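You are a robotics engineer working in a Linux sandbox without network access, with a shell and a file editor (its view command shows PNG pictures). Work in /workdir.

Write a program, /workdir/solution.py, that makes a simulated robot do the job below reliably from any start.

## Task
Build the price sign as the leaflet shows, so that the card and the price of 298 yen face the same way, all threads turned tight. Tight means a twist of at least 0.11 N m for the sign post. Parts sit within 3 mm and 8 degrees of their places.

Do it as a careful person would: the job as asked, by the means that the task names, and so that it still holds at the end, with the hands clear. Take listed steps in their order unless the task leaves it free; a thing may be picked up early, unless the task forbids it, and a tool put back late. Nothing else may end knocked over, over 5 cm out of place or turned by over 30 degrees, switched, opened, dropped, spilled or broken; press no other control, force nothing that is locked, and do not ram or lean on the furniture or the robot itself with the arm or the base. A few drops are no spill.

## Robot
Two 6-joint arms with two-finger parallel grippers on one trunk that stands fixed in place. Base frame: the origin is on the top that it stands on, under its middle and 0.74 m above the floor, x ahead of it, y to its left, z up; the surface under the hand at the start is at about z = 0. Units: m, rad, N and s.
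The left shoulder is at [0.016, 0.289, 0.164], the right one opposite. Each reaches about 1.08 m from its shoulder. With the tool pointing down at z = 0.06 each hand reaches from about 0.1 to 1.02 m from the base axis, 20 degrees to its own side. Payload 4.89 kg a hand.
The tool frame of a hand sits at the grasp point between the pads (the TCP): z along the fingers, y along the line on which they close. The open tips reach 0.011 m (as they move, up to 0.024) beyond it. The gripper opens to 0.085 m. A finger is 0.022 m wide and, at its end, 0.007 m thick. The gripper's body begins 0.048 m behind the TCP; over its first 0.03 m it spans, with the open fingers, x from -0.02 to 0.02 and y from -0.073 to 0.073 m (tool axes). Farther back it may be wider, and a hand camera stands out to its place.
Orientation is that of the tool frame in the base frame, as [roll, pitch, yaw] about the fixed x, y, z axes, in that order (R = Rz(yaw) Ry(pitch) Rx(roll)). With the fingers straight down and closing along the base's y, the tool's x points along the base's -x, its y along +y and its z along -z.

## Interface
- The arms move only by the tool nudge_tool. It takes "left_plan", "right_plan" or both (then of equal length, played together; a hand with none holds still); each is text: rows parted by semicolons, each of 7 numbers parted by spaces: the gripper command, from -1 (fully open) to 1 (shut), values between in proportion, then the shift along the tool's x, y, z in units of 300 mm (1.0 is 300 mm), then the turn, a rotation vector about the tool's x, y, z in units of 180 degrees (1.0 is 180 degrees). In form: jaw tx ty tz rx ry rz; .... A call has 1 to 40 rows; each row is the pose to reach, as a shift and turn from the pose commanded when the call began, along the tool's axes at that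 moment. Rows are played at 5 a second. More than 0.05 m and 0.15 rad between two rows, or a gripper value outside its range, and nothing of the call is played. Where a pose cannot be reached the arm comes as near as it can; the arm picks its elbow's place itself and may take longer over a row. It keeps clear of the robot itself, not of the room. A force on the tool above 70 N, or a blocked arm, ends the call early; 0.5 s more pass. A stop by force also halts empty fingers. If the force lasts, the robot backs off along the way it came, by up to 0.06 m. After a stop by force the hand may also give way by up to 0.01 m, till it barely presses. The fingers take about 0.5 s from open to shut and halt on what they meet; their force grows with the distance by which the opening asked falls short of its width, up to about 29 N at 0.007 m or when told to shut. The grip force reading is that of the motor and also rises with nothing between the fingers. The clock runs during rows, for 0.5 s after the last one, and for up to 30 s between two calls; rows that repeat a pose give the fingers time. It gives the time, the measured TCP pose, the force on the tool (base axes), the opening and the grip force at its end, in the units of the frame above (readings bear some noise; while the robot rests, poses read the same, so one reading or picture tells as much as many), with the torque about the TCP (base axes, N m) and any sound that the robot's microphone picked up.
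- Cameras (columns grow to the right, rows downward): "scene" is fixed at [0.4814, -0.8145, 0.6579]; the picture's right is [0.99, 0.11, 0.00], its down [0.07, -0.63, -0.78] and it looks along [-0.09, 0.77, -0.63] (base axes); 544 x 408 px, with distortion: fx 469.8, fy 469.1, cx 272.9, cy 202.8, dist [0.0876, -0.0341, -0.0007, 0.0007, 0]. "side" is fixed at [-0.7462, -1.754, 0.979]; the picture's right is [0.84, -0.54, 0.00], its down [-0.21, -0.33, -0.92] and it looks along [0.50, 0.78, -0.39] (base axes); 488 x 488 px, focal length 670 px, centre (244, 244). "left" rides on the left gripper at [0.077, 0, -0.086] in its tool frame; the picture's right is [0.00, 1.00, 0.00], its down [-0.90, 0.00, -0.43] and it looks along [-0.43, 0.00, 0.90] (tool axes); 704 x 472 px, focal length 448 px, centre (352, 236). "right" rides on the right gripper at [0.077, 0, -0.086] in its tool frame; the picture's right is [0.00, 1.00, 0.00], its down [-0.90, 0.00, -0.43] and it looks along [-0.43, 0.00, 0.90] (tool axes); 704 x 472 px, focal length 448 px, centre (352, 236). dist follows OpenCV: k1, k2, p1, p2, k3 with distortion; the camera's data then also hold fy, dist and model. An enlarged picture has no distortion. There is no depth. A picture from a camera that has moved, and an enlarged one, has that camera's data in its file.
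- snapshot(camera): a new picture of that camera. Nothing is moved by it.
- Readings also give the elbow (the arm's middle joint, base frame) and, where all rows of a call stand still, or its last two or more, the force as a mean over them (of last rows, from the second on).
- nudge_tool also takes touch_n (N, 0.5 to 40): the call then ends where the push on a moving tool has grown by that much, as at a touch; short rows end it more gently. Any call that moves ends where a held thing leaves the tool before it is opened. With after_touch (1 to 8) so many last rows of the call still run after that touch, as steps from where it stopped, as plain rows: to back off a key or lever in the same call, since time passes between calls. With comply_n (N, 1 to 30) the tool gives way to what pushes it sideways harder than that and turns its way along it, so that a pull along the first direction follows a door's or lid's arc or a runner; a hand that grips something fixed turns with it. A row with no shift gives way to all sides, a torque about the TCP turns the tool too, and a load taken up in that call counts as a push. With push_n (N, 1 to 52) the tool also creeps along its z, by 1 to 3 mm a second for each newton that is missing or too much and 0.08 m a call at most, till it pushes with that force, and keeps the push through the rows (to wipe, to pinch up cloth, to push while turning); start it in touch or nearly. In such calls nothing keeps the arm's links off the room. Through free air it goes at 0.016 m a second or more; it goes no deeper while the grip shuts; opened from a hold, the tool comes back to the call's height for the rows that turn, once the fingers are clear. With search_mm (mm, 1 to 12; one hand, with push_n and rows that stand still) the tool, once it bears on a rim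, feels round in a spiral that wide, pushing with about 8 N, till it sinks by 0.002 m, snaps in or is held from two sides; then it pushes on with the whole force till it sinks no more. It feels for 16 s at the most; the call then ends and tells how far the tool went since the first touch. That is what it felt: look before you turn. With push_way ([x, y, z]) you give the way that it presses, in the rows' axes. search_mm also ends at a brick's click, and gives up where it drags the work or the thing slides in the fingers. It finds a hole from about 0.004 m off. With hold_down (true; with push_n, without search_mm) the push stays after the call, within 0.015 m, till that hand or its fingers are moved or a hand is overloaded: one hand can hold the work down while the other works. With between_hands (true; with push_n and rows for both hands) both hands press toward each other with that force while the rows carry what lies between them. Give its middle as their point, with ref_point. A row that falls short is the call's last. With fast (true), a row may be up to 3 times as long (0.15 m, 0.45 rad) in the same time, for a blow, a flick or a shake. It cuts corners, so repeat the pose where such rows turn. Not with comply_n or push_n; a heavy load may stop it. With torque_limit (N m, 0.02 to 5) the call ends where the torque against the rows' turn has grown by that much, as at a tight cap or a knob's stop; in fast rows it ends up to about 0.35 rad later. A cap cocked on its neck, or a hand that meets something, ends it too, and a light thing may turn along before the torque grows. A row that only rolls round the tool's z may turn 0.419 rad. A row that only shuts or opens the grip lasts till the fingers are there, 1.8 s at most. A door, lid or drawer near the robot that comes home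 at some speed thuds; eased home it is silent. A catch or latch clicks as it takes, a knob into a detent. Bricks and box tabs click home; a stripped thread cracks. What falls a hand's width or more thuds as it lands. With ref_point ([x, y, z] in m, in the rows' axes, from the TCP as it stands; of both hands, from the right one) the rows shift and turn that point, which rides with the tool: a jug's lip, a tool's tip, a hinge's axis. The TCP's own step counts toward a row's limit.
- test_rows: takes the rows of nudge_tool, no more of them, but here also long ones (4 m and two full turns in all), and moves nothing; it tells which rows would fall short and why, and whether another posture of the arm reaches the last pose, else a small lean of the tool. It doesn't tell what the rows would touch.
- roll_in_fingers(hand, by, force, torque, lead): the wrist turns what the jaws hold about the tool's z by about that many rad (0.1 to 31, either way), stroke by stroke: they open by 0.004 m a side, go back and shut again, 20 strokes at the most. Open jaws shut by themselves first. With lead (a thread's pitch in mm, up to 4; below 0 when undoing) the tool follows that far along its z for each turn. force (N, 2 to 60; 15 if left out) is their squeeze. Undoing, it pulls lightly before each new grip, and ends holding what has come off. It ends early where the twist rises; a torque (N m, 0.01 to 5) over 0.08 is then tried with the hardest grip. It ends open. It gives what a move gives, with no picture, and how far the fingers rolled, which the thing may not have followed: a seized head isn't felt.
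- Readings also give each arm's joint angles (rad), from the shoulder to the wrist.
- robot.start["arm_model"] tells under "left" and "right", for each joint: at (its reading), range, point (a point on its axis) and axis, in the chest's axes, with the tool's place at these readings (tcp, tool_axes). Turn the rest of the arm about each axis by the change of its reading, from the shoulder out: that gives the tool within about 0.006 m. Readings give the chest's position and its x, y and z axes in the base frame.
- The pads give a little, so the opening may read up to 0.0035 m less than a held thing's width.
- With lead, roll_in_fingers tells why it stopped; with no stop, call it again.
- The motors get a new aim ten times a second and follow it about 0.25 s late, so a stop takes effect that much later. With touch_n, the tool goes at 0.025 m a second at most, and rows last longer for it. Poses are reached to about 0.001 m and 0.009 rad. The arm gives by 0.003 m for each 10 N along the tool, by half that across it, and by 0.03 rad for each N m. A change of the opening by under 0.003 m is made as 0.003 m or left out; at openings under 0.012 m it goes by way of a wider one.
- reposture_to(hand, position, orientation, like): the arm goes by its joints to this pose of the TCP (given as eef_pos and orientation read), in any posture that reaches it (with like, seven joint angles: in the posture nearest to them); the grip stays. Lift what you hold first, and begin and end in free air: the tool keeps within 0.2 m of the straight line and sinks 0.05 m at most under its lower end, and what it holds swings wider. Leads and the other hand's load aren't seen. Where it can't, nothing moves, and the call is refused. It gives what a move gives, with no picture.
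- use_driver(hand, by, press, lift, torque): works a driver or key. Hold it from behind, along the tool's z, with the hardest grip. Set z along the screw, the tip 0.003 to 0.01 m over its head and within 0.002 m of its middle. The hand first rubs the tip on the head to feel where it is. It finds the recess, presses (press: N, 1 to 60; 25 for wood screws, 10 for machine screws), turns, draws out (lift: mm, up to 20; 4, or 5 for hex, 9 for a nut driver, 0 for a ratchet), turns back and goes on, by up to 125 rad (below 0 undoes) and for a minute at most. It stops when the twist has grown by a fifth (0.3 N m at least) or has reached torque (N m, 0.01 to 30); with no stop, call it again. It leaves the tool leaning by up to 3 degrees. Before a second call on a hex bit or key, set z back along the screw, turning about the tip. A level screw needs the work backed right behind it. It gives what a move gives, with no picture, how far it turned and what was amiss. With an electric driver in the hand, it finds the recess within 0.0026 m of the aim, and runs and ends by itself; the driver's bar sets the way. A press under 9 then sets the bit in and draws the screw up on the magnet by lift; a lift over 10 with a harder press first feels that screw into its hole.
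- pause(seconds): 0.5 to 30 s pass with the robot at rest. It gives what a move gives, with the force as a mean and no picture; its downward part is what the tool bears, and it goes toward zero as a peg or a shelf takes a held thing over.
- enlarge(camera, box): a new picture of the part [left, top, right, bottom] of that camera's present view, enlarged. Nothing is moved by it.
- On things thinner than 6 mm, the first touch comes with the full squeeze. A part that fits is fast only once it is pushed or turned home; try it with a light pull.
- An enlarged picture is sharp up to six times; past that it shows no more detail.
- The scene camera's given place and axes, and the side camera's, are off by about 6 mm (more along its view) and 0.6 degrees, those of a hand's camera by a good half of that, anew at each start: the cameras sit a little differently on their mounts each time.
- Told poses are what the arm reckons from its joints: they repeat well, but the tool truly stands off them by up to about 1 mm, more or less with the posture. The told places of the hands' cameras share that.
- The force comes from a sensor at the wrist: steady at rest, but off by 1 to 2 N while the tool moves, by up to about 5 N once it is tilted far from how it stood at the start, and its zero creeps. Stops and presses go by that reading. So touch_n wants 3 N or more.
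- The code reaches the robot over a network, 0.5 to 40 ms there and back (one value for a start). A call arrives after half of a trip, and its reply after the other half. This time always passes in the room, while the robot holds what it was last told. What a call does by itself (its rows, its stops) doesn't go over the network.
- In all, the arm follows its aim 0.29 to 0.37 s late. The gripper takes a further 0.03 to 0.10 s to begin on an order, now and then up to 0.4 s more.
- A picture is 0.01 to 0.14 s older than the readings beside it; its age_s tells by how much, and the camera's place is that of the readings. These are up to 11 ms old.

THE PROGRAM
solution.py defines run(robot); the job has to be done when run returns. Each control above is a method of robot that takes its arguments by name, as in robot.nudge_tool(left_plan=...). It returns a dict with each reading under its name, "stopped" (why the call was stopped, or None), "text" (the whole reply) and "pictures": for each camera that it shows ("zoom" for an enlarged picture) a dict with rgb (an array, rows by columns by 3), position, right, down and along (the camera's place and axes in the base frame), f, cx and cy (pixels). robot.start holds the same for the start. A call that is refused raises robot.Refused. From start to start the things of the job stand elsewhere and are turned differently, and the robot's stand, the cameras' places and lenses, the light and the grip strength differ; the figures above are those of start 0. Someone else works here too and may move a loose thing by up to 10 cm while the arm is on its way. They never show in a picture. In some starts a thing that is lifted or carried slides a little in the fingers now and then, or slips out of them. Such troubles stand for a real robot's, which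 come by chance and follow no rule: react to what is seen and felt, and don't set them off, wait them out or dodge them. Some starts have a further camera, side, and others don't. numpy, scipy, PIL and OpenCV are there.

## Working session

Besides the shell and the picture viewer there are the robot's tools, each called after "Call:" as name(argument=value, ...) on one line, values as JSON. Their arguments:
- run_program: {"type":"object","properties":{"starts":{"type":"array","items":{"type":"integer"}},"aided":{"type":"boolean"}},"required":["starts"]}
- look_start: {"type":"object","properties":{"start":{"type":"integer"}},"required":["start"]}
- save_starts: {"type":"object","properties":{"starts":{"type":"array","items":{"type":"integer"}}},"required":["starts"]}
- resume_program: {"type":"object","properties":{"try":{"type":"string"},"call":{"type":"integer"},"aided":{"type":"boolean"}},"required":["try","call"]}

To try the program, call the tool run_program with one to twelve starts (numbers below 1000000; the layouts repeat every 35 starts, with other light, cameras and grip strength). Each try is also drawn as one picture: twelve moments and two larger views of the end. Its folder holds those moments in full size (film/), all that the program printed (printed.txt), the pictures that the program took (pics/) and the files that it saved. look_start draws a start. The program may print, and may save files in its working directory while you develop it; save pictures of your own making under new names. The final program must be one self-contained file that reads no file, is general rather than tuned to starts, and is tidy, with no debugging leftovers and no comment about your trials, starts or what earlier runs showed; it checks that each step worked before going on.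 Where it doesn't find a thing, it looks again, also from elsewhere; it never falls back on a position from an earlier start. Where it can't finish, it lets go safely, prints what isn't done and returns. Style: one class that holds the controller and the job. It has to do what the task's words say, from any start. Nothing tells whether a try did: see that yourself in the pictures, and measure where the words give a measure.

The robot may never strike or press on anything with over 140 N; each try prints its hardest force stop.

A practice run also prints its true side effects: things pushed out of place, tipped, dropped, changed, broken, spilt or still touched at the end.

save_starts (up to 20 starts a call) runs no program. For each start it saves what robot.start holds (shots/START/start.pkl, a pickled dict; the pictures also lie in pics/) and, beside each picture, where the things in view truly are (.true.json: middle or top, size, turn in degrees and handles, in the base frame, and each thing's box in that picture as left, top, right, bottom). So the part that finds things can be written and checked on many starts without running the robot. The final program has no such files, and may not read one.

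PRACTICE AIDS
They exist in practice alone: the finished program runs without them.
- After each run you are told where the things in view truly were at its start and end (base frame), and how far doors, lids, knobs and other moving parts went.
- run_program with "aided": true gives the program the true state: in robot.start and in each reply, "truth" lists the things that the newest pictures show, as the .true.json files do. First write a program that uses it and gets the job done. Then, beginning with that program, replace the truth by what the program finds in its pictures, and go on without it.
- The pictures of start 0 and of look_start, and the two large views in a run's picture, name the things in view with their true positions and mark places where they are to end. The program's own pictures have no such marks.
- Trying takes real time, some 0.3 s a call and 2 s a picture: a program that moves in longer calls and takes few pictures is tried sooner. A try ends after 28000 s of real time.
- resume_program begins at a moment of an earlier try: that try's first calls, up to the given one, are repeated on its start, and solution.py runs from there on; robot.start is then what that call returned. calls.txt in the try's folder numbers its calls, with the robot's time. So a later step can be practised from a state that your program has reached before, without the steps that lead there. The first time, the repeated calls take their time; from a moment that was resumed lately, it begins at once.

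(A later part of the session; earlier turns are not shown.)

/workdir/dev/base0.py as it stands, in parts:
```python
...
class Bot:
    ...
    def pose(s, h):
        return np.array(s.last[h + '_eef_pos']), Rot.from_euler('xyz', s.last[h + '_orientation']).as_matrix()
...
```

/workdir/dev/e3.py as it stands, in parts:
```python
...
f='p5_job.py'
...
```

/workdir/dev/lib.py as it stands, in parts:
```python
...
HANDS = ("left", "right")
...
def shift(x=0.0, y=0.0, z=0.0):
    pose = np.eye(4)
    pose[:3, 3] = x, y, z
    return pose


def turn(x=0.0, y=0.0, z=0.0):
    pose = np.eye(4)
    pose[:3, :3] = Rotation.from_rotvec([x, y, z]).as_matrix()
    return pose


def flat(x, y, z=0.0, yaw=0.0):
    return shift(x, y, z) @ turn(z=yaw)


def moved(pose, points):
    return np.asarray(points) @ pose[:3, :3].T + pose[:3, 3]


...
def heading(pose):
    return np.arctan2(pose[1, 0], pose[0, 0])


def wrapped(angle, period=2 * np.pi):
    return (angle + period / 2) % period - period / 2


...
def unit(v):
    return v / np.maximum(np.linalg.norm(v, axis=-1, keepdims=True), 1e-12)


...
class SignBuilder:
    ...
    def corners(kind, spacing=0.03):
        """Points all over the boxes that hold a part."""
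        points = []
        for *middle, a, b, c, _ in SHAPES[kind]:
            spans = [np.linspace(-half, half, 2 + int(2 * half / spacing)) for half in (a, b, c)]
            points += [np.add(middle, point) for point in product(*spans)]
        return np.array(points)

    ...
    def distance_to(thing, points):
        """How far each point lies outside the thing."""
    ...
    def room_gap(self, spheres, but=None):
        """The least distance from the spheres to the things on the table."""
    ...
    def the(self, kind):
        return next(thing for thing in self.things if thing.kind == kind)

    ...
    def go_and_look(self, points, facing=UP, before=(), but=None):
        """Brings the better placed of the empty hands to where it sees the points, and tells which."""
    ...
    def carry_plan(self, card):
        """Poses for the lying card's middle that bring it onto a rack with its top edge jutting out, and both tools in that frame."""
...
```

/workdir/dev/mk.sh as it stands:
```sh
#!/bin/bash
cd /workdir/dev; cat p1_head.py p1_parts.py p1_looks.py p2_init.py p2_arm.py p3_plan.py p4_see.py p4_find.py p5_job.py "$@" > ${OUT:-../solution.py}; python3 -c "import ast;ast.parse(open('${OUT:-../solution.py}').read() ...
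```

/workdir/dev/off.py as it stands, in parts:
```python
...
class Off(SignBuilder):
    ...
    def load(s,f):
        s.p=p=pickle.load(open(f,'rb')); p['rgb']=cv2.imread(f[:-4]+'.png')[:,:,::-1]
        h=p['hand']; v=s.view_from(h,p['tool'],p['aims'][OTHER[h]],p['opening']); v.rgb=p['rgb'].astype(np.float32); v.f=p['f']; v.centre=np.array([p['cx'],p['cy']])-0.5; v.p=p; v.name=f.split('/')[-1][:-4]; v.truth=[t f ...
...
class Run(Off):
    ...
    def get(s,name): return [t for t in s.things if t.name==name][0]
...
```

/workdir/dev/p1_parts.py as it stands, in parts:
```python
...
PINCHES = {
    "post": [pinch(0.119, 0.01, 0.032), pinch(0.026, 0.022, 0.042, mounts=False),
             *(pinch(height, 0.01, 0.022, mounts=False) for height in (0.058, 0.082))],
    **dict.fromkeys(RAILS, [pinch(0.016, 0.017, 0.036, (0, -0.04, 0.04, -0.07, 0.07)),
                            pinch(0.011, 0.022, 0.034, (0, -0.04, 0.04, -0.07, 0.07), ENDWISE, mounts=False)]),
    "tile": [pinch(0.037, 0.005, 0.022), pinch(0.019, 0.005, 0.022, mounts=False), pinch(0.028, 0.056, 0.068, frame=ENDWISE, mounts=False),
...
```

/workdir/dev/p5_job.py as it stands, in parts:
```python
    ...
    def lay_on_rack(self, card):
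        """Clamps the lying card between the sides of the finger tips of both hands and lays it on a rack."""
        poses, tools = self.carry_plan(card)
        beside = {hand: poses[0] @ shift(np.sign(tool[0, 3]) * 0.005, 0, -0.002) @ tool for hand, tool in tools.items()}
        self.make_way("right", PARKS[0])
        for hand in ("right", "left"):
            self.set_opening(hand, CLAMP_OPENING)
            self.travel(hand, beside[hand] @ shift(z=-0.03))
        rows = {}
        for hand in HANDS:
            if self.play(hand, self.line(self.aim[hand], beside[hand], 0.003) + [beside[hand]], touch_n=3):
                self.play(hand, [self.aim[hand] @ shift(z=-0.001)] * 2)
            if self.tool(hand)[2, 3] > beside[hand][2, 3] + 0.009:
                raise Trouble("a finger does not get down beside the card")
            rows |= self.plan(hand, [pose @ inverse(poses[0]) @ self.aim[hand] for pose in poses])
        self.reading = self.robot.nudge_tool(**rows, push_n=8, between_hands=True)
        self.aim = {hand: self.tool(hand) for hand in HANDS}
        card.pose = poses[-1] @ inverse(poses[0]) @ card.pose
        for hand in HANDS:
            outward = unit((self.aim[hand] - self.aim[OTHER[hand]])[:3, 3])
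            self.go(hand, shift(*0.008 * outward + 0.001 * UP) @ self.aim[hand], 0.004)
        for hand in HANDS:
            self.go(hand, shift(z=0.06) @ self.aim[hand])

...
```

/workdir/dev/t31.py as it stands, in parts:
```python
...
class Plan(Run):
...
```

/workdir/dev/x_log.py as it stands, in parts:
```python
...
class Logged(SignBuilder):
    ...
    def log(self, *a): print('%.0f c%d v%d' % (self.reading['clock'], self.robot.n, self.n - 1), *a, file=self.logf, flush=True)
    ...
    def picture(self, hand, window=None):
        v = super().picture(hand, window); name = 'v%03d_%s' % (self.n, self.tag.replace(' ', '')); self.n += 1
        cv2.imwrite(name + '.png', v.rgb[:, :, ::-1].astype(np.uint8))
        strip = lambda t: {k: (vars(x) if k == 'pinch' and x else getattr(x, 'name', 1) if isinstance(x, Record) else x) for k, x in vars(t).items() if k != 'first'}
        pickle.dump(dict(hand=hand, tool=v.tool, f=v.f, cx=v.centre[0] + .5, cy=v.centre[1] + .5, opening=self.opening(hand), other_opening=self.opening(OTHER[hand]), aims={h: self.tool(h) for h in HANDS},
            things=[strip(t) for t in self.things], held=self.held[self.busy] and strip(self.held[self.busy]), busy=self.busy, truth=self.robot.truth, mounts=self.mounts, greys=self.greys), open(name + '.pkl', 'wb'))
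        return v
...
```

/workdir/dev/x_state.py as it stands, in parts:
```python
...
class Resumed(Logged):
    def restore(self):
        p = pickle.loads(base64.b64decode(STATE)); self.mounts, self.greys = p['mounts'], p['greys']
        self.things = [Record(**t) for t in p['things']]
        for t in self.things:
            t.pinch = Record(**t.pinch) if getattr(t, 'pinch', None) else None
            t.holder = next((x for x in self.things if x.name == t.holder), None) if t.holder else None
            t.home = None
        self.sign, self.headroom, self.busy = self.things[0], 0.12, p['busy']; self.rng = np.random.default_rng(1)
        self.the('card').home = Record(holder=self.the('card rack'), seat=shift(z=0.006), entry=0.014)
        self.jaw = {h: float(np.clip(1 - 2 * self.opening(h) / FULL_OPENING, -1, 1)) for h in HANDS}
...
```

```bash
cd /workdir/dev; cat > mkstate.py <<'EOF'
import sys,glob,pickle,base64,re
out={}
for a in sys.argv[1:]:
    run,n=a.split(':'); p=pickle.load(open(glob.glob('/workdir/runs/%s/v%03d_*.pkl'%(run,int(n)))[0],'rb'))
    t=[int(l.split()[0]) for l in open('/workdir/runs/%s/log.txt'%run) if l.split()[2]=='v'+n][0]
    calls=[l.split() for l in open('/workdir/runs/%s/calls.txt'%run)]
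    c=min((c for c in calls if c[-1] in('snapshot','enlarge')),key=lambda c:abs(float(c[1])-t)); print(a,'call',c)
    out[float(c[1])]=base64.b64encode(pickle.dumps({k:p[k] for k in ('mounts','greys','things','busy')})).decode()
open('x_blob.py','w').write('STATES = %r\n'%out)
EOF
sed -i "s/base64.b64decode(STATE)/base64.b64decode(STATES[min(STATES, key=lambda t: abs(t - self.reading['clock']))])/" x_state.py
cat > x_diag.py <<'EOF'
class Diag(Resumed):
    def build(self):
        self.restore(); card = self.the('card'); card.pinch = PINCHES['card'][0]
        self.lay_on_rack(card); self.picture(self.go_and_look(moved(card.pose, self.corners('card'))))
Logged = Diag
EOF
sed -i 's/push_n=8, between_hands/push_n=18, between_hands/' p5_job.py
python3 mkstate.py 033_start204:24 033_start207:38; ./mk.sh x_log.py x_drop.py x_card.py x_blob.py x_state.py x_diag.py; grep -h "before l" ../runs/033_start204/log.txt ../runs/033_start207/log.txt | head -3
```

```text
033_start204:24 call ['54', '186.5', 's', 'enlarge']
033_start207:38 call ['121', '392.4', 's', 'enlarge']
210 c59 v24   before l [364.8 234.1 41.8] F[0.0, -0.0, 1.0] o20.5 r [332.0 35.0 42.2] F[-0.0, -0.0, 1.0] o20.5
180 c58 v23   before l [375.6 463.5 27.5] F[-0.0, 1.0, 0.0] o19.9 r [465.1 282.3 37.8] F[0.0, 0.0, 1.0] o19.9
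420 c126 v38   before l [380.3 334.6 32.4] F[0.0, 1.0, 1.0] o19.9 r [406.5 135.1 38.3] F[0.0, 0.0, 1.0] o20.4
```

Call:
resume_program(try="033_start204", call=54, aided=true)

```text
start 204: the program ran to its end; ended at 243 s after 18 calls; force stops 0; side effects: none; picture: runs/036_start204/film.png
truly, at the start (base frame, m): spacer tube middle [0.145, -0.175, 0.026], turned -44.0 degrees; red end cap middle [0.198, -0.311, 0.013], turned -62.0 degrees; spacer tube middle [0.279, -0.266, 0.026], turned 6.0 degrees; red end cap middle [0.234, -0.378, 0.013], turned -24.0 degrees; black price rail middle [0.243, 0.103, 0.011], turned 89.0 degrees; red card rail middle [0.169, 0.033, 0.011], turned 93.0 degrees; yen tile middle [0.306, 0.41, 0.034], turned -89.0 degrees; eight tile middle [0.308, 0.31, 0.034], turned -89.0 degrees; two tile middle [0.309, 0.26, 0.034], turned -89.0 degrees; nine tile middle [0.31, 0.21, 0.034], turned -89.0 degrees; croquette card middle [0.427, 0.286, 0.051], turned -60.0 degrees; orange offer flag middle [0.395, -0.52, 0.033], turned -115.0 degrees; sign post middle [0.373, -0.206, 0.088], turned 104.0 degrees; sign post middle [0.392, -0.284, 0.088], turned 104.0 degrees; price sign leaflet middle [0.637, -0.187, 0.133], turned -83.0 degrees; peg block middle [0.382, -0.245, 0.012], turned -76.0 degrees
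truly, at the end (base frame, m): spacer tube middle [0.145, -0.175, 0.026], turned -44.0 degrees; red end cap middle [0.198, -0.311, 0.013], turned -62.0 degrees; spacer tube middle [0.279, -0.266, 0.026], turned 6.0 degrees; red end cap middle [0.234, -0.378, 0.013], turned -24.0 degrees; black price rail middle [0.243, 0.103, 0.011], turned 89.0 degrees; red card rail middle [0.169, 0.033, 0.011], turned 93.0 degrees; yen tile middle [0.306, 0.41, 0.034], turned -89.0 degrees; eight tile middle [0.308, 0.31, 0.034], turned -89.0 degrees; two tile middle [0.309, 0.26, 0.034], turned -89.0 degrees; nine tile middle [0.308, 0.21, 0.034], turned -89.0 degrees; croquette card middle [0.469, 0.257, 0.022], turned -76.0 degrees; orange offer flag middle [0.395, -0.52, 0.033], turned -115.0 degrees; sign post middle [0.373, -0.206, 0.088], turned 104.0 degrees; sign post middle [0.392, -0.284, 0.088], turned 104.0 degrees; card rack middle [0.427, 0.292, 0.01], turned -60.0 degrees
```

Call:
resume_program(try="033_start207", call=121, aided=true)

```text
start 207: the program ran to its end; ended at 446 s after 18 calls; force stops 0; side effects: none; picture: runs/037_start207/film.png
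truly, at the start (base frame, m): spacer tube middle [0.289, -0.06, 0.026], turned 27.0 degrees; red end cap middle [0.266, -0.204, 0.013], turned -84.0 degrees; spacer tube middle [0.261, 0.054, 0.026], turned -164.0 degrees; red end cap middle [0.215, 0.0, 0.013], turned 126.0 degrees; black price rail middle [0.078, 0.155, 0.011], turned 38.0 degrees; red card rail middle [0.153, -0.181, 0.011], turned 83.0 degrees; yen tile middle [0.282, 0.491, 0.034], turned -77.0 degrees; eight tile middle [0.304, 0.393, 0.034], turned -77.0 degrees; two tile middle [0.315, 0.344, 0.034], turned -77.0 degrees; nine tile middle [0.326, 0.296, 0.034], turned -77.0 degrees; croquette card middle [0.48, 0.432, 0.051], turned -75.0 degrees; orange offer flag middle [0.307, -0.297, 0.033], turned -77.0 degrees; sign post middle [0.437, -0.136, 0.088], turned 81.0 degrees; sign post middle [0.425, -0.215, 0.088], turned 81.0 degrees; price sign leaflet middle [0.634, -0.027, 0.133], turned -98.0 degrees; card rack middle [0.482, 0.432, 0.01], turned -75.0 degrees
truly, at the end (base frame, m): spacer tube middle [0.289, -0.06, 0.026], turned 27.0 degrees; red end cap middle [0.266, -0.204, 0.013], turned -84.0 degrees; spacer tube middle [0.261, 0.054, 0.026], turned -164.0 degrees; red end cap middle [0.215, 0.0, 0.013], turned 126.0 degrees; black price rail middle [0.078, 0.155, 0.011], turned 38.0 degrees; red card rail middle [0.153, -0.181, 0.011], turned 83.0 degrees; yen tile middle [0.282, 0.491, 0.034], turned -78.0 degrees; eight tile middle [0.303, 0.393, 0.034], turned -78.0 degrees; two tile middle [0.314, 0.344, 0.034], turned -78.0 degrees; nine tile middle [0.325, 0.295, 0.034], turned -78.0 degrees; croquette card middle [0.507, 0.398, 0.022], turned -75.0 degrees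; orange offer flag middle [0.307, -0.297, 0.033], turned -77.0 degrees; sign post middle [0.437, -0.136, 0.088], turned 81.0 degrees; sign post middle [0.425, -0.215, 0.088], turned 81.0 degrees; card rack middle [0.476, 0.441, 0.01], turned -75.0 degrees; tile rack middle [0.303, 0.393, 0.01], turned -78.0 degrees
```

```bash
cd /workdir/dev; cut -d' ' -f4- ../runs/03[67]_start*/log.txt | cut -c1-170 | head -50
```

```text
LAY
  carryplan 0s
  before l [364.7 234.5 42.1] F[0.0, -0.0, 1.0] o19.6 r [332.9 34.2 40.6] F[-0.0, -1.0, 1.0] o20.5
  after l [446.5 344.5 44.1] F[-2.0, 20.0, 5.0] o20.5 r [494.5 159.8 39.3] F[1.0, -18.0, -0.0] o20.5
  text None
  true card [0.47  0.252 0.023] 90
  laid [0.469 0.252 0.022]
DONE cpu 3
LAY
  carryplan 0s
  before l [380.2 334.7 33.1] F[0.0, 1.0, 0.0] o19.9 r [405.3 135.5 38.9] F[0.0, 0.0, 1.0] o20.4
  after l [485.7 485.3 44.5] F[-4.0, 18.0, 4.0] o19.9 r [535.4 299.6 41.1] F[4.0, -18.0, 2.0] o20.4
  text None
  true card [0.51  0.393 0.023] 90
  laid [0.509 0.393 0.022]
DONE cpu 2
```

```bash
cd /workdir/dev; OUT=lib.py ./mk.sh x_log.py; cat > t48.py <<'EOF'
from t31 import *
import collections
runs=sorted(glob.glob('/workdir/runs/028_*')+glob.glob('/workdir/runs/029_*')); runs=runs[int(sys.argv[1])::2]; C=collections.Counter(); rng=np.random.default_rng(0)
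for run in runs:
    r=Plan(run); ns=[int(f.split('/v')[-1][:3]) for f in r.files if 'card_look' in f]
    if not ns: continue
    v=r.at(ns[0]); r.held=dict.fromkeys(HANDS); p=r.get('card'); p.pinch=PINCHES['card'][0]; home=p.pose; p.holder=None; line=''
    for share,side in product((0.15,0.4,0.65),(1,-1)):
        at=home[:3,3]*(1-share)+share*r.sign.pose[:3,3]; yaw=heading(home)+share*wrapped(heading(r.sign.pose)-heading(home))
        for lift in (0.002,):
            p.pose=flat(*at[:2],lift,yaw)@turn(x=side*np.pi/2)
        pts=np.pad(moved(p.pose,r.corners('card',0.01)),((0,0),(0,1)))
        for k in range(12):
            if r.room_gap(pts,p)>0.002: break
            near=min((t for t in r.things if t is not p),key=lambda t:r.distance_to(t,pts[:,:3]).min())
            if near.kind in('card rack','tile rack') and k==0 and rng.random()<0.5: p.pose=shift(z=0.02)@p.pose
            else: p.pose=shift(*0.01*unit((pts[:,:3].mean(0)-near.pose[:3,3])*[1,1,0]))@p.pose
            pts=np.pad(moved(p.pose,r.corners('card',0.01)),((0,0),(0,1)))
        if r.room_gap(pts,p)<-0.001: line+=' -'; continue
        res=''
        for p.is_read in (True,False):
            try: r.carry_plan(p); res='ok' if p.is_read else 'other'; break
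            except Trouble: res='NO'
        if res=='NO': res+='(%.2f,%.2f)'%tuple(pts[:,:2].mean(0))
        C[side,res[:2]]+=1; line+=' '+res
    print(run[-12:],r.get('card rack').pose[:2,3],line,flush=True)
print(C)
EOF
(python3 t48.py 0 > o0.txt & python3 t48.py 1 > o1.txt; wait); cat o0.txt o1.txt | cut -c1-130
```

```text
028_start107 [0.47 0.39]  other ok - ok - ok
028_start112 [0.47 0.4 ]  other - - ok - ok
028_start119 [0.36 0.31]  - ok - ok - ok
028_start124 [0.5  0.42]  other ok other ok - ok
028_start129 [0.54 0.18]  other - - - - -
029_start153 [0.46 0.26]  - ok - ok - ok
029_start157 [0.49 0.36]  other - other ok - ok
029_start165 [0.47 0.21]  other ok - ok - ok
Counter({(-1, 'ok'): 19, (1, 'ot'): 8})
028_start108 [0.39 0.27]  - NO(0.45,0.22) ok ok ok ok
028_start114 [0.52 0.22]  NO(0.44,0.27) - NO(0.44,0.27) - - -
028_start122 [0.49 0.36]  other - other ok - ok
028_start127 [0.43 0.33]  - ok - NO(0.46,0.14) - ok
028_start136 [0.44 0.34]  - ok - NO(0.46,0.15) - NO(0.45,0.15)
029_start142 [0.47 0.39]  other ok - ok - ok
029_start146 [0.44 0.43]  NO(0.40,0.32) ok - NO(0.46,0.23) - NO(0.46,0.24)
029_start160 [0.42 0.35]  - ok NO(0.31,0.24) ok - ok
029_start172 [0.48 0.43]  other - NO(0.39,0.34) NO(0.47,0.23) - ok
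Counter({(-1, 'ok'): 15, (-1, 'NO'): 7, (1, 'NO'): 5, (1, 'ot'): 4, (1, 'ok'): 2})
```

```bash
cd /workdir/dev; grep -n "def locate_seated" -A32 p4_see.py; grep -n "LAID\|TIPPED" p*.py | cut -c1-170
```

```text
196:    def locate_seated(self, views, part, pose):
197-        """Fits a part that sits on a holder at about this pose; one that leans in its slot is given upright, with its lean."""
198-        if part.kind not in (*LEANING, "flag"):
199-            return self.locate(views, part.kind, pose, (0.001, 0.001, 0.0015, 0.02, 0.015, 0.01), 0.004, part)
200-        slot = shift(z=-0.078 * (part.kind == "flag"))
201-        fit = max((self.locate(views, part.kind, pose @ slot @ turn(x=lean) @ inverse(slot), (0.002, 0.0007, 0, 0.02, 0, 0.02), 0.004, part, slot)
202-                   for lean in (0, 0.025, -0.025, 0.055, -0.055)), key=lambda fit: fit.share)
203-        fit.lean = rotation_vector(inverse(pose) @ fit.pose)[0]
204-        fit.pose = fit.pose @ slot @ turn(x=-fit.lean) @ inverse(slot)
205-        return fit
206-
207-    def calibrate(self, hand, views):
208-        """Finds how the camera sits on the hand from its pictures of the fully open fingers."""
209-        greys = [view.rgb[(view.rgb.min(2) > 70) & (np.ptp(view.rgb, axis=2) < 0.25 * view.rgb.max(2))] for view in views]
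210-        self.greys[hand] = np.median(np.vstack(greys), axis=0)
211-        groups, shares = [], np.linspace(0, 1, 12)[:, None]
212-        for tint, *ends in FINGER_EDGES:
213-            for side, (a, b) in ((1, ends), (-1, ends[::-1])):
214-                a, b = np.multiply([a, b], [1e-3, side * 1e-3, 1e-3])
215-                groups.append((tint, a + shares * (b - a), np.tile(unit(b - a), (12, 1))))
216-
217-        def edges_in(view, pose):
218-            shown = [np.abs(2 * self.project(view, moved(pose, points)) - PICTURE_SIZE) < PICTURE_SIZE - 12 for _, points, _ in groups]
219-            return [(tint, points[ok], ways[ok]) for (tint, points, ways), ok in zip(groups, np.all(shown, 2))]
220-        views = [Record(**{**vars(view), "tool": np.eye(4)}) for view in views]
221-        fits = []
222-        for guess in sorted(product((0, 0.0045, -0.0045, 0.009, -0.009), repeat=3), key=np.linalg.norm)[:57]:
223-            fits.append(self.fit(views, edges_in, shift(*guess), [0.004] * 3 + [0.008] * 3, 0.006))
224-            if fits[-1].share > 0.85:
225-                break
226-        result = max(fits, key=lambda fit: fit.share)
227-        if result.share > 0.6:
228-            self.mounts[hand] = inverse(result.pose) @ self.mounts[hand]
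p1_looks.py:76:LAID = {kind: [rests[0] @ turn(z=yaw) for yaw in (0, np.pi)] for kind, rests in FALLEN.items()}
p1_looks.py:79:TIPPED = {width: [shift(z=0.02) @ rest for rest in resting(kind, *(turn(x=angle) for angle in np.radians(angles)))]
p3_plan.py:209:                    can_stand, *can_lie = [(rest @ in_part)[2, 2] < -0.55 for rest in (np.eye(4), *LAID[part.kind])]
p3_plan.py:286:            choices, target = [(0, self.free_spots(hand, part, TIPPED[part.pinch.width]))], None
p3_plan.py:287:        elif stops and part.kind in LAID:
p3_plan.py:288:            choices.append((1, self.free_spots(hand, part, LAID[part.kind])))
```

```bash
cd /workdir/dev; ls; wc -l p*.py; cat mk.sh
```

```text
a.txt
b.txt
ba.pkl
ba.py
bak
base0.py
chk_rows.py
d1.txt
d2.txt
dry.py
dry_0.txt
dry_12.txt
dry_24.txt
dryb_1.txt
dryb_17.txt
dryc_16.txt
dryc_29.txt
dryd_0.txt
dryd_29.txt
e1.py
e2.py
e3.py
e4.py
e5.py
exp1.py
exp2.py
exp3.py
exp_base.py
fing.py
foot.pkl
foot2.pkl
kin.py
leaf.png
lg.sh
lg2.sh
lg3.sh
lib.py
m1.png
m2.png
mk.sh
mkstate.py
mont.py
o0.txt
o1.txt
off.py
p1_head.py
p1_looks.py
p1_parts.py
p2_arm.py
p2_init.py
p3_plan.py
p4_find.py
p4_see.py
p5_job.py
p6_run.py
r0.pk
r1.pk
scenes0.png
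scenes1.png
scenes2.png
sub.py
t0.py
t1.py
t10.py
t11.py
t11s.py
t12.py
t13.py
t14.py
t14s.py
t15.py
t16.py
t17.py
t18.py
t19.py
t2.py
t20.py
t21.py
t22.py
t23.py
t24.py
t25.py
t26.py
t27.py
t28.py
t29.py
t3.py
t30.py
t31.py
t32.py
t33.py
t34.py
t4.py
t40.py
t41.py
t42.py
t43.py
t44.py
t45.py
t46.py
t47.py
t48.py
t5.py
t6.py
t7.py
t8.py
t9.py
truth.py
x_blob.py
x_card.py
x_carry.py
x_diag.py
x_drop.py
x_exp.py
x_log.py
x_rail.py
x_rails.py
x_state.py
x_truth.py
   108 p1_head.py
   130 p1_looks.py
    74 p1_parts.py
   181 p2_arm.py
    13 p2_init.py
   299 p3_plan.py
   319 p4_find.py
   242 p4_see.py
   555 p5_job.py
     3 p6_run.py
  1924 total
#!/bin/bash
cd /workdir/dev; cat p1_head.py p1_parts.py p1_looks.py p2_init.py p2_arm.py p3_plan.py p4_see.py p4_find.py p5_job.py "$@" > ${OUT:-../solution.py}; python3 -c "import ast;ast.parse(open('${OUT:-../solution.py}').read())"
```

```bash
cd /workdir/dev; cat p1_head.py p1_parts.py
```

```text
"""Builds the price sign of the leaflet with two arms and their hand cameras.

Poses are 4 x 4 matrices. A part's frame has its origin in the middle of its underside, z up, x along its
length (the way its print is read) and its printed face toward -y. The sign's frame is that of its foot.
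"""
from contextlib import contextmanager, suppress
from itertools import chain, islice, product

import cv2
import numpy as np
from scipy.ndimage import gaussian_filter1d, map_coordinates
from scipy.optimize import linear_sum_assignment
from scipy.spatial.transform import Rotation

HANDS = ("left", "right")
OTHER = {"left": "right", "right": "left"}
MIRROR = {"left": np.array([1.0, -1.0, 1.0]), "right": np.ones(3)}
UP = np.array([0.0, 0.0, 1.0])
DOWN = np.diag([-1.0, 1.0, -1.0, 1.0])
FULL_OPENING = 0.0852
FINGER_BEADS = 14

# The right arm; the left one is its mirror image.
ARM_BASE = np.array([0.06, -0.42, 0.164])
UPPER_ARM, FOREARM, WRIST_LINK, WRIST_OFFSET, HAND_LENGTH = 0.425, 0.392, 0.1, 0.134, 0.242


class Record:
    """A plain bundle of named values."""

    def __init__(self, **values):
        vars(self).update(values)


class Trouble(Exception):
    """A step did not work out."""


def shift(x=0.0, y=0.0, z=0.0):
    pose = np.eye(4)
    pose[:3, 3] = x, y, z
    return pose


def turn(x=0.0, y=0.0, z=0.0):
    pose = np.eye(4)
    pose[:3, :3] = Rotation.from_rotvec([x, y, z]).as_matrix()
    return pose


def flat(x, y, z=0.0, yaw=0.0):
    return shift(x, y, z) @ turn(z=yaw)


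def moved(pose, points):
    return np.asarray(points) @ pose[:3, :3].T + pose[:3, 3]


def inverse(pose):
    return np.linalg.inv(pose)


def rotation_vector(pose):
    return Rotation.from_matrix(pose[:3, :3]).as_rotvec()


def heading(pose):
    return np.arctan2(pose[1, 0], pose[0, 0])


def wrapped(angle, period=2 * np.pi):
    return (angle + period / 2) % period - period / 2


def apart(a, b):
    """Level distance between the origins of two poses."""
    return np.hypot(*(a[:2, 3] - b[:2, 3]))


def stands(pose):
    return pose[2, 2] > 0.95


def unit(v):
    return v / np.maximum(np.linalg.norm(v, axis=-1, keepdims=True), 1e-12)


def beads(a, b, radius, count):
    """Spheres (x, y, z, radius) on the line from a to b."""
    centres = np.linspace(a, b, count)
    return np.c_[centres, np.full(count, radius)]


def box(length, width, bottom, top, x=0.0, y=0.0):
    """A solid: its middle, its half sizes and whether it is round."""
    return x, y, (bottom + top) / 2, length / 2, width / 2, (top - bottom) / 2, 0


def drum(diameter, bottom, top, x=0.0):
    return x, 0, (bottom + top) / 2, diameter / 2, diameter / 2, (top - bottom) / 2, 1


CAMERA_TILT = 0.4447
CAMERA = shift(0.077, 0, -0.086) @ turn(y=-CAMERA_TILT) @ turn(z=np.pi / 2)
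FOCAL_LENGTH, PICTURE_SIZE = 448.0, np.array([704, 472])
TRUNK = np.vstack([beads([0, 0, 0.01], [0, 0, 0.04], 0.047, 2), beads([-0.1, 0, 0.09], [0.04, 0, 0.09], 0.035, 5),
                   beads([0.02, 0, 0.1], [-0.22, 0, 0.8], 0.028, 22)])

STUDS = (-0.105, 0.105)
RAIL = [box(0.21, 0.017, 0, 0.022), *(drum(0.025, 0, 0.022, x) for x in STUDS)]
SHAPES = {kind: np.array(solids) for kind, solids in {
    "foot": [box(0.26, 0.09, 0, 0.01), *(drum(0.008, 0.01, 0.021, x) for x in STUDS)],
    "post": [drum(0.022, 0, 0.04), drum(0.01, 0.04, 0.151)],
    "black rail": RAIL,
    "red rail": RAIL,
    "tile": [box(0.036, 0.005, 0, 0.056)],
    "tube": [drum(0.022, 0, 0.052)],
    "cap": [drum(0.022, 0, 0.026)],
    "card": [box(0.17, 0.004, 0, 0.09)],
    "flag": [box(0.04, 0.018, 0, 0.016), box(0.058, 0.004, 0.016, 0.065)],
    "peg block": [box(0.15, 0.06, 0, 0.012)],
    "tile rack": [box(0.26, 0.044, 0, 0.02)],
    "card rack": [box(0.2, 0.06, 0, 0.02)],
    "leaflet": [box(0.42, 0.19 - y, 0, 0.023 + y * 1.45, y=0.095 + y / 2) for y in np.arange(12) * 0.0152],
}.items()}

ROUND = np.arange(12) * np.pi / 6
ROUND_KINDS = ("post", "tube", "cap")
RAILS = ("black rail", "red rail")
LEANING = ("tile", "card")
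# The turns about the upright after which a part looks the same.
TURNS = {**dict.fromkeys(ROUND_KINDS, ROUND), **dict.fromkeys((*RAILS, "flag"), (0, np.pi)), **dict.fromkeys(LEANING, (0,))}


def pinch(height, width, opening, places=(0,), frame=np.eye(4), mounts=True):
    """A way to hold a part: a frame in it whose y the fingers close along, the places along its x (the best first),
    the part's width there, the opening to come with, and whether the part can be mounted like that."""
    return Record(frame=shift(z=height) @ frame, width=width, opening=opening, places=places, mounts=mounts)


ENDWISE, EDGEWISE = turn(x=np.pi / 2), turn(z=np.pi / 2)
# A part that stands is taken by its first pinch.
PINCHES = {
    "post": [pinch(0.119, 0.01, 0.032), pinch(0.026, 0.022, 0.042, mounts=False),
             *(pinch(height, 0.01, 0.022, mounts=False) for height in (0.058, 0.082))],
    **dict.fromkeys(RAILS, [pinch(0.016, 0.017, 0.036, (0, -0.04, 0.04, -0.07, 0.07)),
                            pinch(0.011, 0.022, 0.034, (0, -0.04, 0.04, -0.07, 0.07), ENDWISE, mounts=False)]),
    "tile": [pinch(0.037, 0.005, 0.022), pinch(0.019, 0.005, 0.022, mounts=False), pinch(0.028, 0.056, 0.068, frame=ENDWISE, mounts=False),
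             *(pinch(height, 0.036, 0.046, frame=EDGEWISE, mounts=False) for height in (0.043, 0.028, 0.013))],
    "tube": [pinch(0.033, 0.022, 0.042), pinch(0.026, 0.052, 0.068, frame=ENDWISE, mounts=False)],
    "cap": [pinch(0.0155, 0.022, 0.042), pinch(0.013, 0.026, 0.042, frame=ENDWISE, mounts=False)],
    "card": [pinch(0.062, 0.004, 0.026), pinch(0.024, 0.004, 0.026, mounts=False)],
    "flag": [pinch(0.037, 0.004, 0.026, (0, -0.012, 0.012)), pinch(0.0416, 0.058, 0.072, frame=EDGEWISE, mounts=False)],
}
SLOTS = (-0.063, -0.021, 0.021, 0.063)
RACK_SLOTS = (-0.1, -0.05, 0, 0.05, 0.1)
PEGS = (-0.04, 0.04)
# The leaflet's steps: the part, its seat along and above the foot, and how far it slides in.
STEPS = [*(("post", x, 0.01, 0.011) for x in STUDS),
         ("black rail", 0, 0.05, 0.111),
         *((f"tile {mark}", x, 0.056, 0.016) for mark, x in zip(("2", "9", "8", "yen"), SLOTS)),
         *(("tube", x, 0.072, 0.089) for x in STUDS),
         ("red rail", 0, 0.124, 0.037),
         *(("cap", x, 0.146, 0.015) for x in STUDS),
         ("card", 0, 0.13, 0.016),
         ("flag", 0, 0.208, 0.012)]
# How far over its seat a part may bear and count as put in; a post first meets its thread.
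BEARING = {"post": (0.0018, 0.007), **dict.fromkeys(RAILS, (-0.005, 0.01))}
# Twists on a post: with a margin over what counts as tight, and at the firm end of its thread.
TIGHT, FIRM = 0.135, 0.24
# The seconds after which a step is not tried anew.
PATIENCE = 1000
PINCH_DEPTH = 0.012
# The slope of a finger that goes under the lying card, and how far it goes.
SCOOP_SLOPE, SCOOP_DEPTH = np.radians(32), 0.02
SCOOP_OPENING, CLAMP_OPENING = 0.023, 0.02
TILTS = np.radians([0, 12, -12, 24, -24, 36, -36, 45, -45, 54, -54, 63, -63])
ALL_TILTS = np.radians(np.arange(-180, 180, 9))
PARKS = (-0.9, -1.5, -2.2)
LEVELS = (0.15, 0.2, 0.25, 0.3, 0.35, 0.42)
```

```bash
cd /workdir/dev; cat p2_init.py p2_arm.py
```

```text
class SignBuilder:
    def __init__(self, robot):
        self.robot, self.reading = robot, robot.start
        self.mishaps = Trouble, robot.Refused
        self.aim = {hand: self.tool(hand) for hand in HANDS}
        self.jaw = dict.fromkeys(HANDS, -1.0)
        self.held = dict.fromkeys(HANDS)
        self.busy = "right"
        self.things, self.sign, self.misses = [], None, []
        self.headroom = 0.29
        self.mounts = dict.fromkeys(HANDS, CAMERA)
        self.greys = dict.fromkeys(HANDS, np.full(3, 140.0))

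    # ------------------------------------------------------------------ the robot's body

    @staticmethod
    def arm_shape(hand, tool):
        """The arm with its tool at this pose: spheres for its links and the wrist's roll; None if out of reach."""
        mirror = MIRROR[hand]
        along, across = tool[:3, 2] * mirror, tool[:3, 0] * mirror
        wrist = tool[:3, 3] * mirror - HAND_LENGTH * along
        span = np.hypot(*(wrist - ARM_BASE)[:2])
        if span < WRIST_OFFSET + 0.03:
            return None
        pan = np.arctan2(*(wrist - ARM_BASE)[1::-1]) - np.arcsin(WRIST_OFFSET / span)
        out, side = np.array([np.cos(pan), np.sin(pan), 0]), np.array([-np.sin(pan), np.cos(pan), 0])
        link = unit(np.cross(along, side))
        knuckle = wrist - WRIST_LINK * link
        u, v = (knuckle - ARM_BASE) @ out, (knuckle - ARM_BASE)[2]
        cosine = (u * u + v * v - UPPER_ARM ** 2 - FOREARM ** 2) / (2 * UPPER_ARM * FOREARM)
        if not -0.95 < cosine < 0.97 or abs(along @ side) > 0.9:
            return None
        bend = np.arccos(cosine)
        lift = np.arctan2(u, v) - np.arctan2(FOREARM * np.sin(bend), UPPER_ARM + FOREARM * cosine)
        if lift < -1.55 or abs(pan) > 2.8:
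            return None
        elbow = ARM_BASE + UPPER_ARM * (np.sin(lift) * out + np.cos(lift) * UP)
        near = np.vstack([beads(ARM_BASE * [1, 1, 0.1], ARM_BASE * [1, 1, 0.2], 0.08, 1),
                          beads(ARM_BASE * [1, 1, 0.45], ARM_BASE * [1, 1, 1.12], 0.06, 4),
                          beads(ARM_BASE + 0.04 * side, ARM_BASE + 0.158 * side, 0.06, 5),
                          beads(ARM_BASE + 0.138 * side, elbow + 0.138 * side, 0.052, 12)])
        middle = np.vstack([beads(elbow + 0.02 * side, elbow + 0.147 * side, 0.056, 4),
                            beads(elbow + 0.007 * side, knuckle - 0.127 * side, 0.04, 11)])
        far = np.vstack([beads(knuckle - 0.147 * side, knuckle, 0.042, 5),
                         beads(knuckle - 0.02 * link, wrist, 0.042, 4),
                         beads(wrist - 0.02 * along, wrist + 0.1 * along, 0.042, 4)])
        for spheres in (near, middle, far):
            spheres[:, :3] *= mirror
        roll = np.arctan2(np.cross(-link, across) @ along, -link @ across)
        return Record(near=near, middle=middle, far=far, roll=roll, pan=pan)

    @staticmethod
    def tip_reach(opening):
        """How far the finger tips stand out beyond the TCP; they swing on links."""
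        sine = 0.635 - (FULL_OPENING - opening) / 2 / 0.05715
        return 0.011 + 0.05715 * (np.sqrt(1 - sine ** 2) - 0.7725)

    def hand_shape(self, tool, opening):
        """Spheres for the fingers, the gripper's body and the camera."""
        half, tip = opening / 2, self.tip_reach(opening)
        pads = [(x, half + 0.0035, tip - depth, 0.005) for x in (-0.006, 0, 0.006) for depth in (0.005, 0.014)]
        pads += [(0, half + 0.006, tip - 0.026, 0.011)]
        links = [(0, half + 0.012, tip - 0.046, 0.015), (0, half * 0.75 + 0.025, tip - 0.062, 0.016),
                 (0, half * 0.3 + 0.04, -0.08, 0.02)]
        spheres = np.array([(x, side * y, z, r) for x, y, z, r in pads + links for side in (-1, 1)]
                           + [(0, 0, -0.068, 0.022), (0, 0, -0.095, 0.03), (0, 0, -0.13, 0.04),
                              (0.082, 0, -0.1, 0.019), (0.055, 0, -0.113, 0.014), (-0.043, 0, -0.103, 0.024)])
        spheres[:, :3] = moved(tool, spheres[:, :3])
        return spheres

    @staticmethod
    def gap_between(a, b):
        distances = np.linalg.norm(a[:, None, :3] - b[None, :, :3], axis=2)
        return (distances - a[:, None, 3] - b[None, :, 3]).min()

    def body_gap(self, hand, tool, opening, other_tool=None):
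        """The room to spare between this arm and itself, the trunk and the other arm."""
        arm = self.arm_shape(hand, tool)
        if arm is None or abs(arm.roll) > 2.95:
            return -1.0
        gripper = self.hand_shape(tool, opening)
        moving = np.vstack([arm.near[9:], arm.middle, arm.far, gripper])
        gaps = [self.gap_between(np.vstack([arm.far, gripper]), arm.near) - 0.033,
                self.gap_between(gripper[-3:], arm.middle) - 0.01,
                self.gap_between(moving, TRUNK) - 0.01]
        other_tool = self.aim[OTHER[hand]] if other_tool is None else other_tool
        other = self.arm_shape(OTHER[hand], other_tool)
        if other is not None:
            spheres = [other.near, other.middle, other.far, self.hand_shape(other_tool, FULL_OPENING)]
            gaps.append(self.gap_between(moving, np.vstack(spheres)) - 0.05)
        return min(gaps)

    # ------------------------------------------------------------------ moving

    def tool(self, hand):
        """The measured pose of the tool."""
        pose = shift(*self.reading[hand + "_eef_pos"])
        pose[:3, :3] = Rotation.from_euler("xyz", self.reading[hand + "_orientation"]).as_matrix()
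        return pose

    def opening(self, hand):
        return self.reading[hand + "_grip_width"]

    def force(self, hand):
        return np.array(self.reading[hand + "_ft_force"])

    def keep_reading(self, hand, reply):
        """Takes a reply over and keeps the commanded pose within one step of the controller from the measured one."""
        self.reading = reply
        tool, aim = self.tool(hand), self.aim[hand]
        slack = 0.0 if reply["stopped"] else 1.0
        offset = np.clip(aim[:3, 3] - tool[:3, 3], -0.0008 * slack, 0.0008 * slack)
        twist = np.clip(rotation_vector(inverse(tool) @ aim), -0.006 * slack, 0.006 * slack)
        self.aim[hand] = shift(*offset) @ tool @ turn(*twist)
        if self.held[hand]:
            self.held[hand].pose = tool @ self.held[hand].grip

    def plan(self, hand, poses):
        """The poses as rows for the controller, under the name that it takes them by."""
        back = inverse(self.aim[hand])
        rows = [[self.jaw[hand], *(back @ pose)[:3, 3] / 0.3, *rotation_vector(back @ pose) / np.pi] for pose in poses]
        return {hand + "_plan": "; ".join(" ".join(f"{value:.6f}" for value in row) for row in rows)}

    def play(self, hand, poses, **options):
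        """Moves the tool through the poses, a row each, and tells why it stopped, if it did."""
        for first in range(0, len(poses), 40):
            chunk = poses[first:first + 40]
            reply = self.robot.nudge_tool(**self.plan(hand, chunk), **options)
            self.aim[hand] = chunk[-1]
            if first + 40 >= len(poses) or reply["stopped"]:
                self.keep_reading(hand, reply)
                return reply["stopped"]

    def set_opening(self, hand, opening):
        """Chooses the opening that the next rows ask for."""
        self.jaw[hand] = float(np.clip(1 - 2 * opening / FULL_OPENING, -1, 1))

    def move_fingers(self, hand, opening):
        self.set_opening(hand, opening)
        self.play(hand, [self.aim[hand]] * 2)

    @staticmethod
    def line(start, goal, step=0.045, spin=None, pivot=None):
        """Poses from start to goal: straight, or round the pivot; spin is the turn about the upright."""
        if spin is None:
            spin = rotation_vector(goal @ inverse(start))[2]
        rest = rotation_vector(inverse(start) @ turn(z=-spin) @ goal)
        a, b = start[:3, 3], goal[:3, 3]
        length = np.linalg.norm(b - a)
        if pivot is not None:
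            from_pivot, to_pivot = complex(*(a - pivot)[:2]), complex(*(b - pivot)[:2])
            sweep = np.log(to_pivot / from_pivot)
            length = np.hypot(abs(sweep) * max(abs(from_pivot), abs(to_pivot)), b[2] - a[2])
        count = int(np.ceil(max(length / step, (abs(spin) + np.linalg.norm(rest)) / 0.135, 1)))
        shares = np.arange(1, count + 1) / count
        if count > 1:
            shares = np.r_[0.4 / count, shares[:-1], 1 - 0.4 / count, 1]
        poses = []
        for share in shares:
            pose = turn(z=spin * share) @ start @ turn(*rest * share)
            pose[:3, 3] = a + (b - a) * share
            if pivot is not None:
                point = from_pivot * np.exp(sweep * share)
                pose[:2, 3] = pivot[:2] + [point.real, point.imag]
            poses.append(pose)
        return poses

    @staticmethod
    def at_height(pose, height):
        return shift(z=height - pose[2, 3]) @ pose

    def follow(self, hand, poses):
        """Moves through free air and settles at the last pose."""
        goal = poses[-1]
        for _ in range(3):
            stopped = self.play(hand, poses + [goal])
            miss = np.linalg.norm((self.tool(hand) - goal)[:3, 3])
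            if stopped or miss > 0.03:
                break
            if miss < 0.002:
                return
            poses = self.line(self.aim[hand], goal)
        raise Trouble(f"the {hand} arm did not get there ({stopped or 'out of reach'})")

    def go(self, hand, goal, step=0.045):
        self.follow(hand, self.line(self.aim[hand], goal, step))

    def draw_back(self, hand):
        """Backs the empty hand out along its fingers, or as much upward as it takes to keep clear."""
        start = self.aim[hand]
        goals = [shift(*0.06 * unit(share * UP - (1 - share) * start[:3, 2])) @ start for share in (0, 0.35, 0.7, 1)]
        goal = max(goals, key=lambda goal: min(*self.travel_gaps(hand, goal)[:2], 0))
        self.play(hand, self.line(start, goal, 0.02) + [goal])
```

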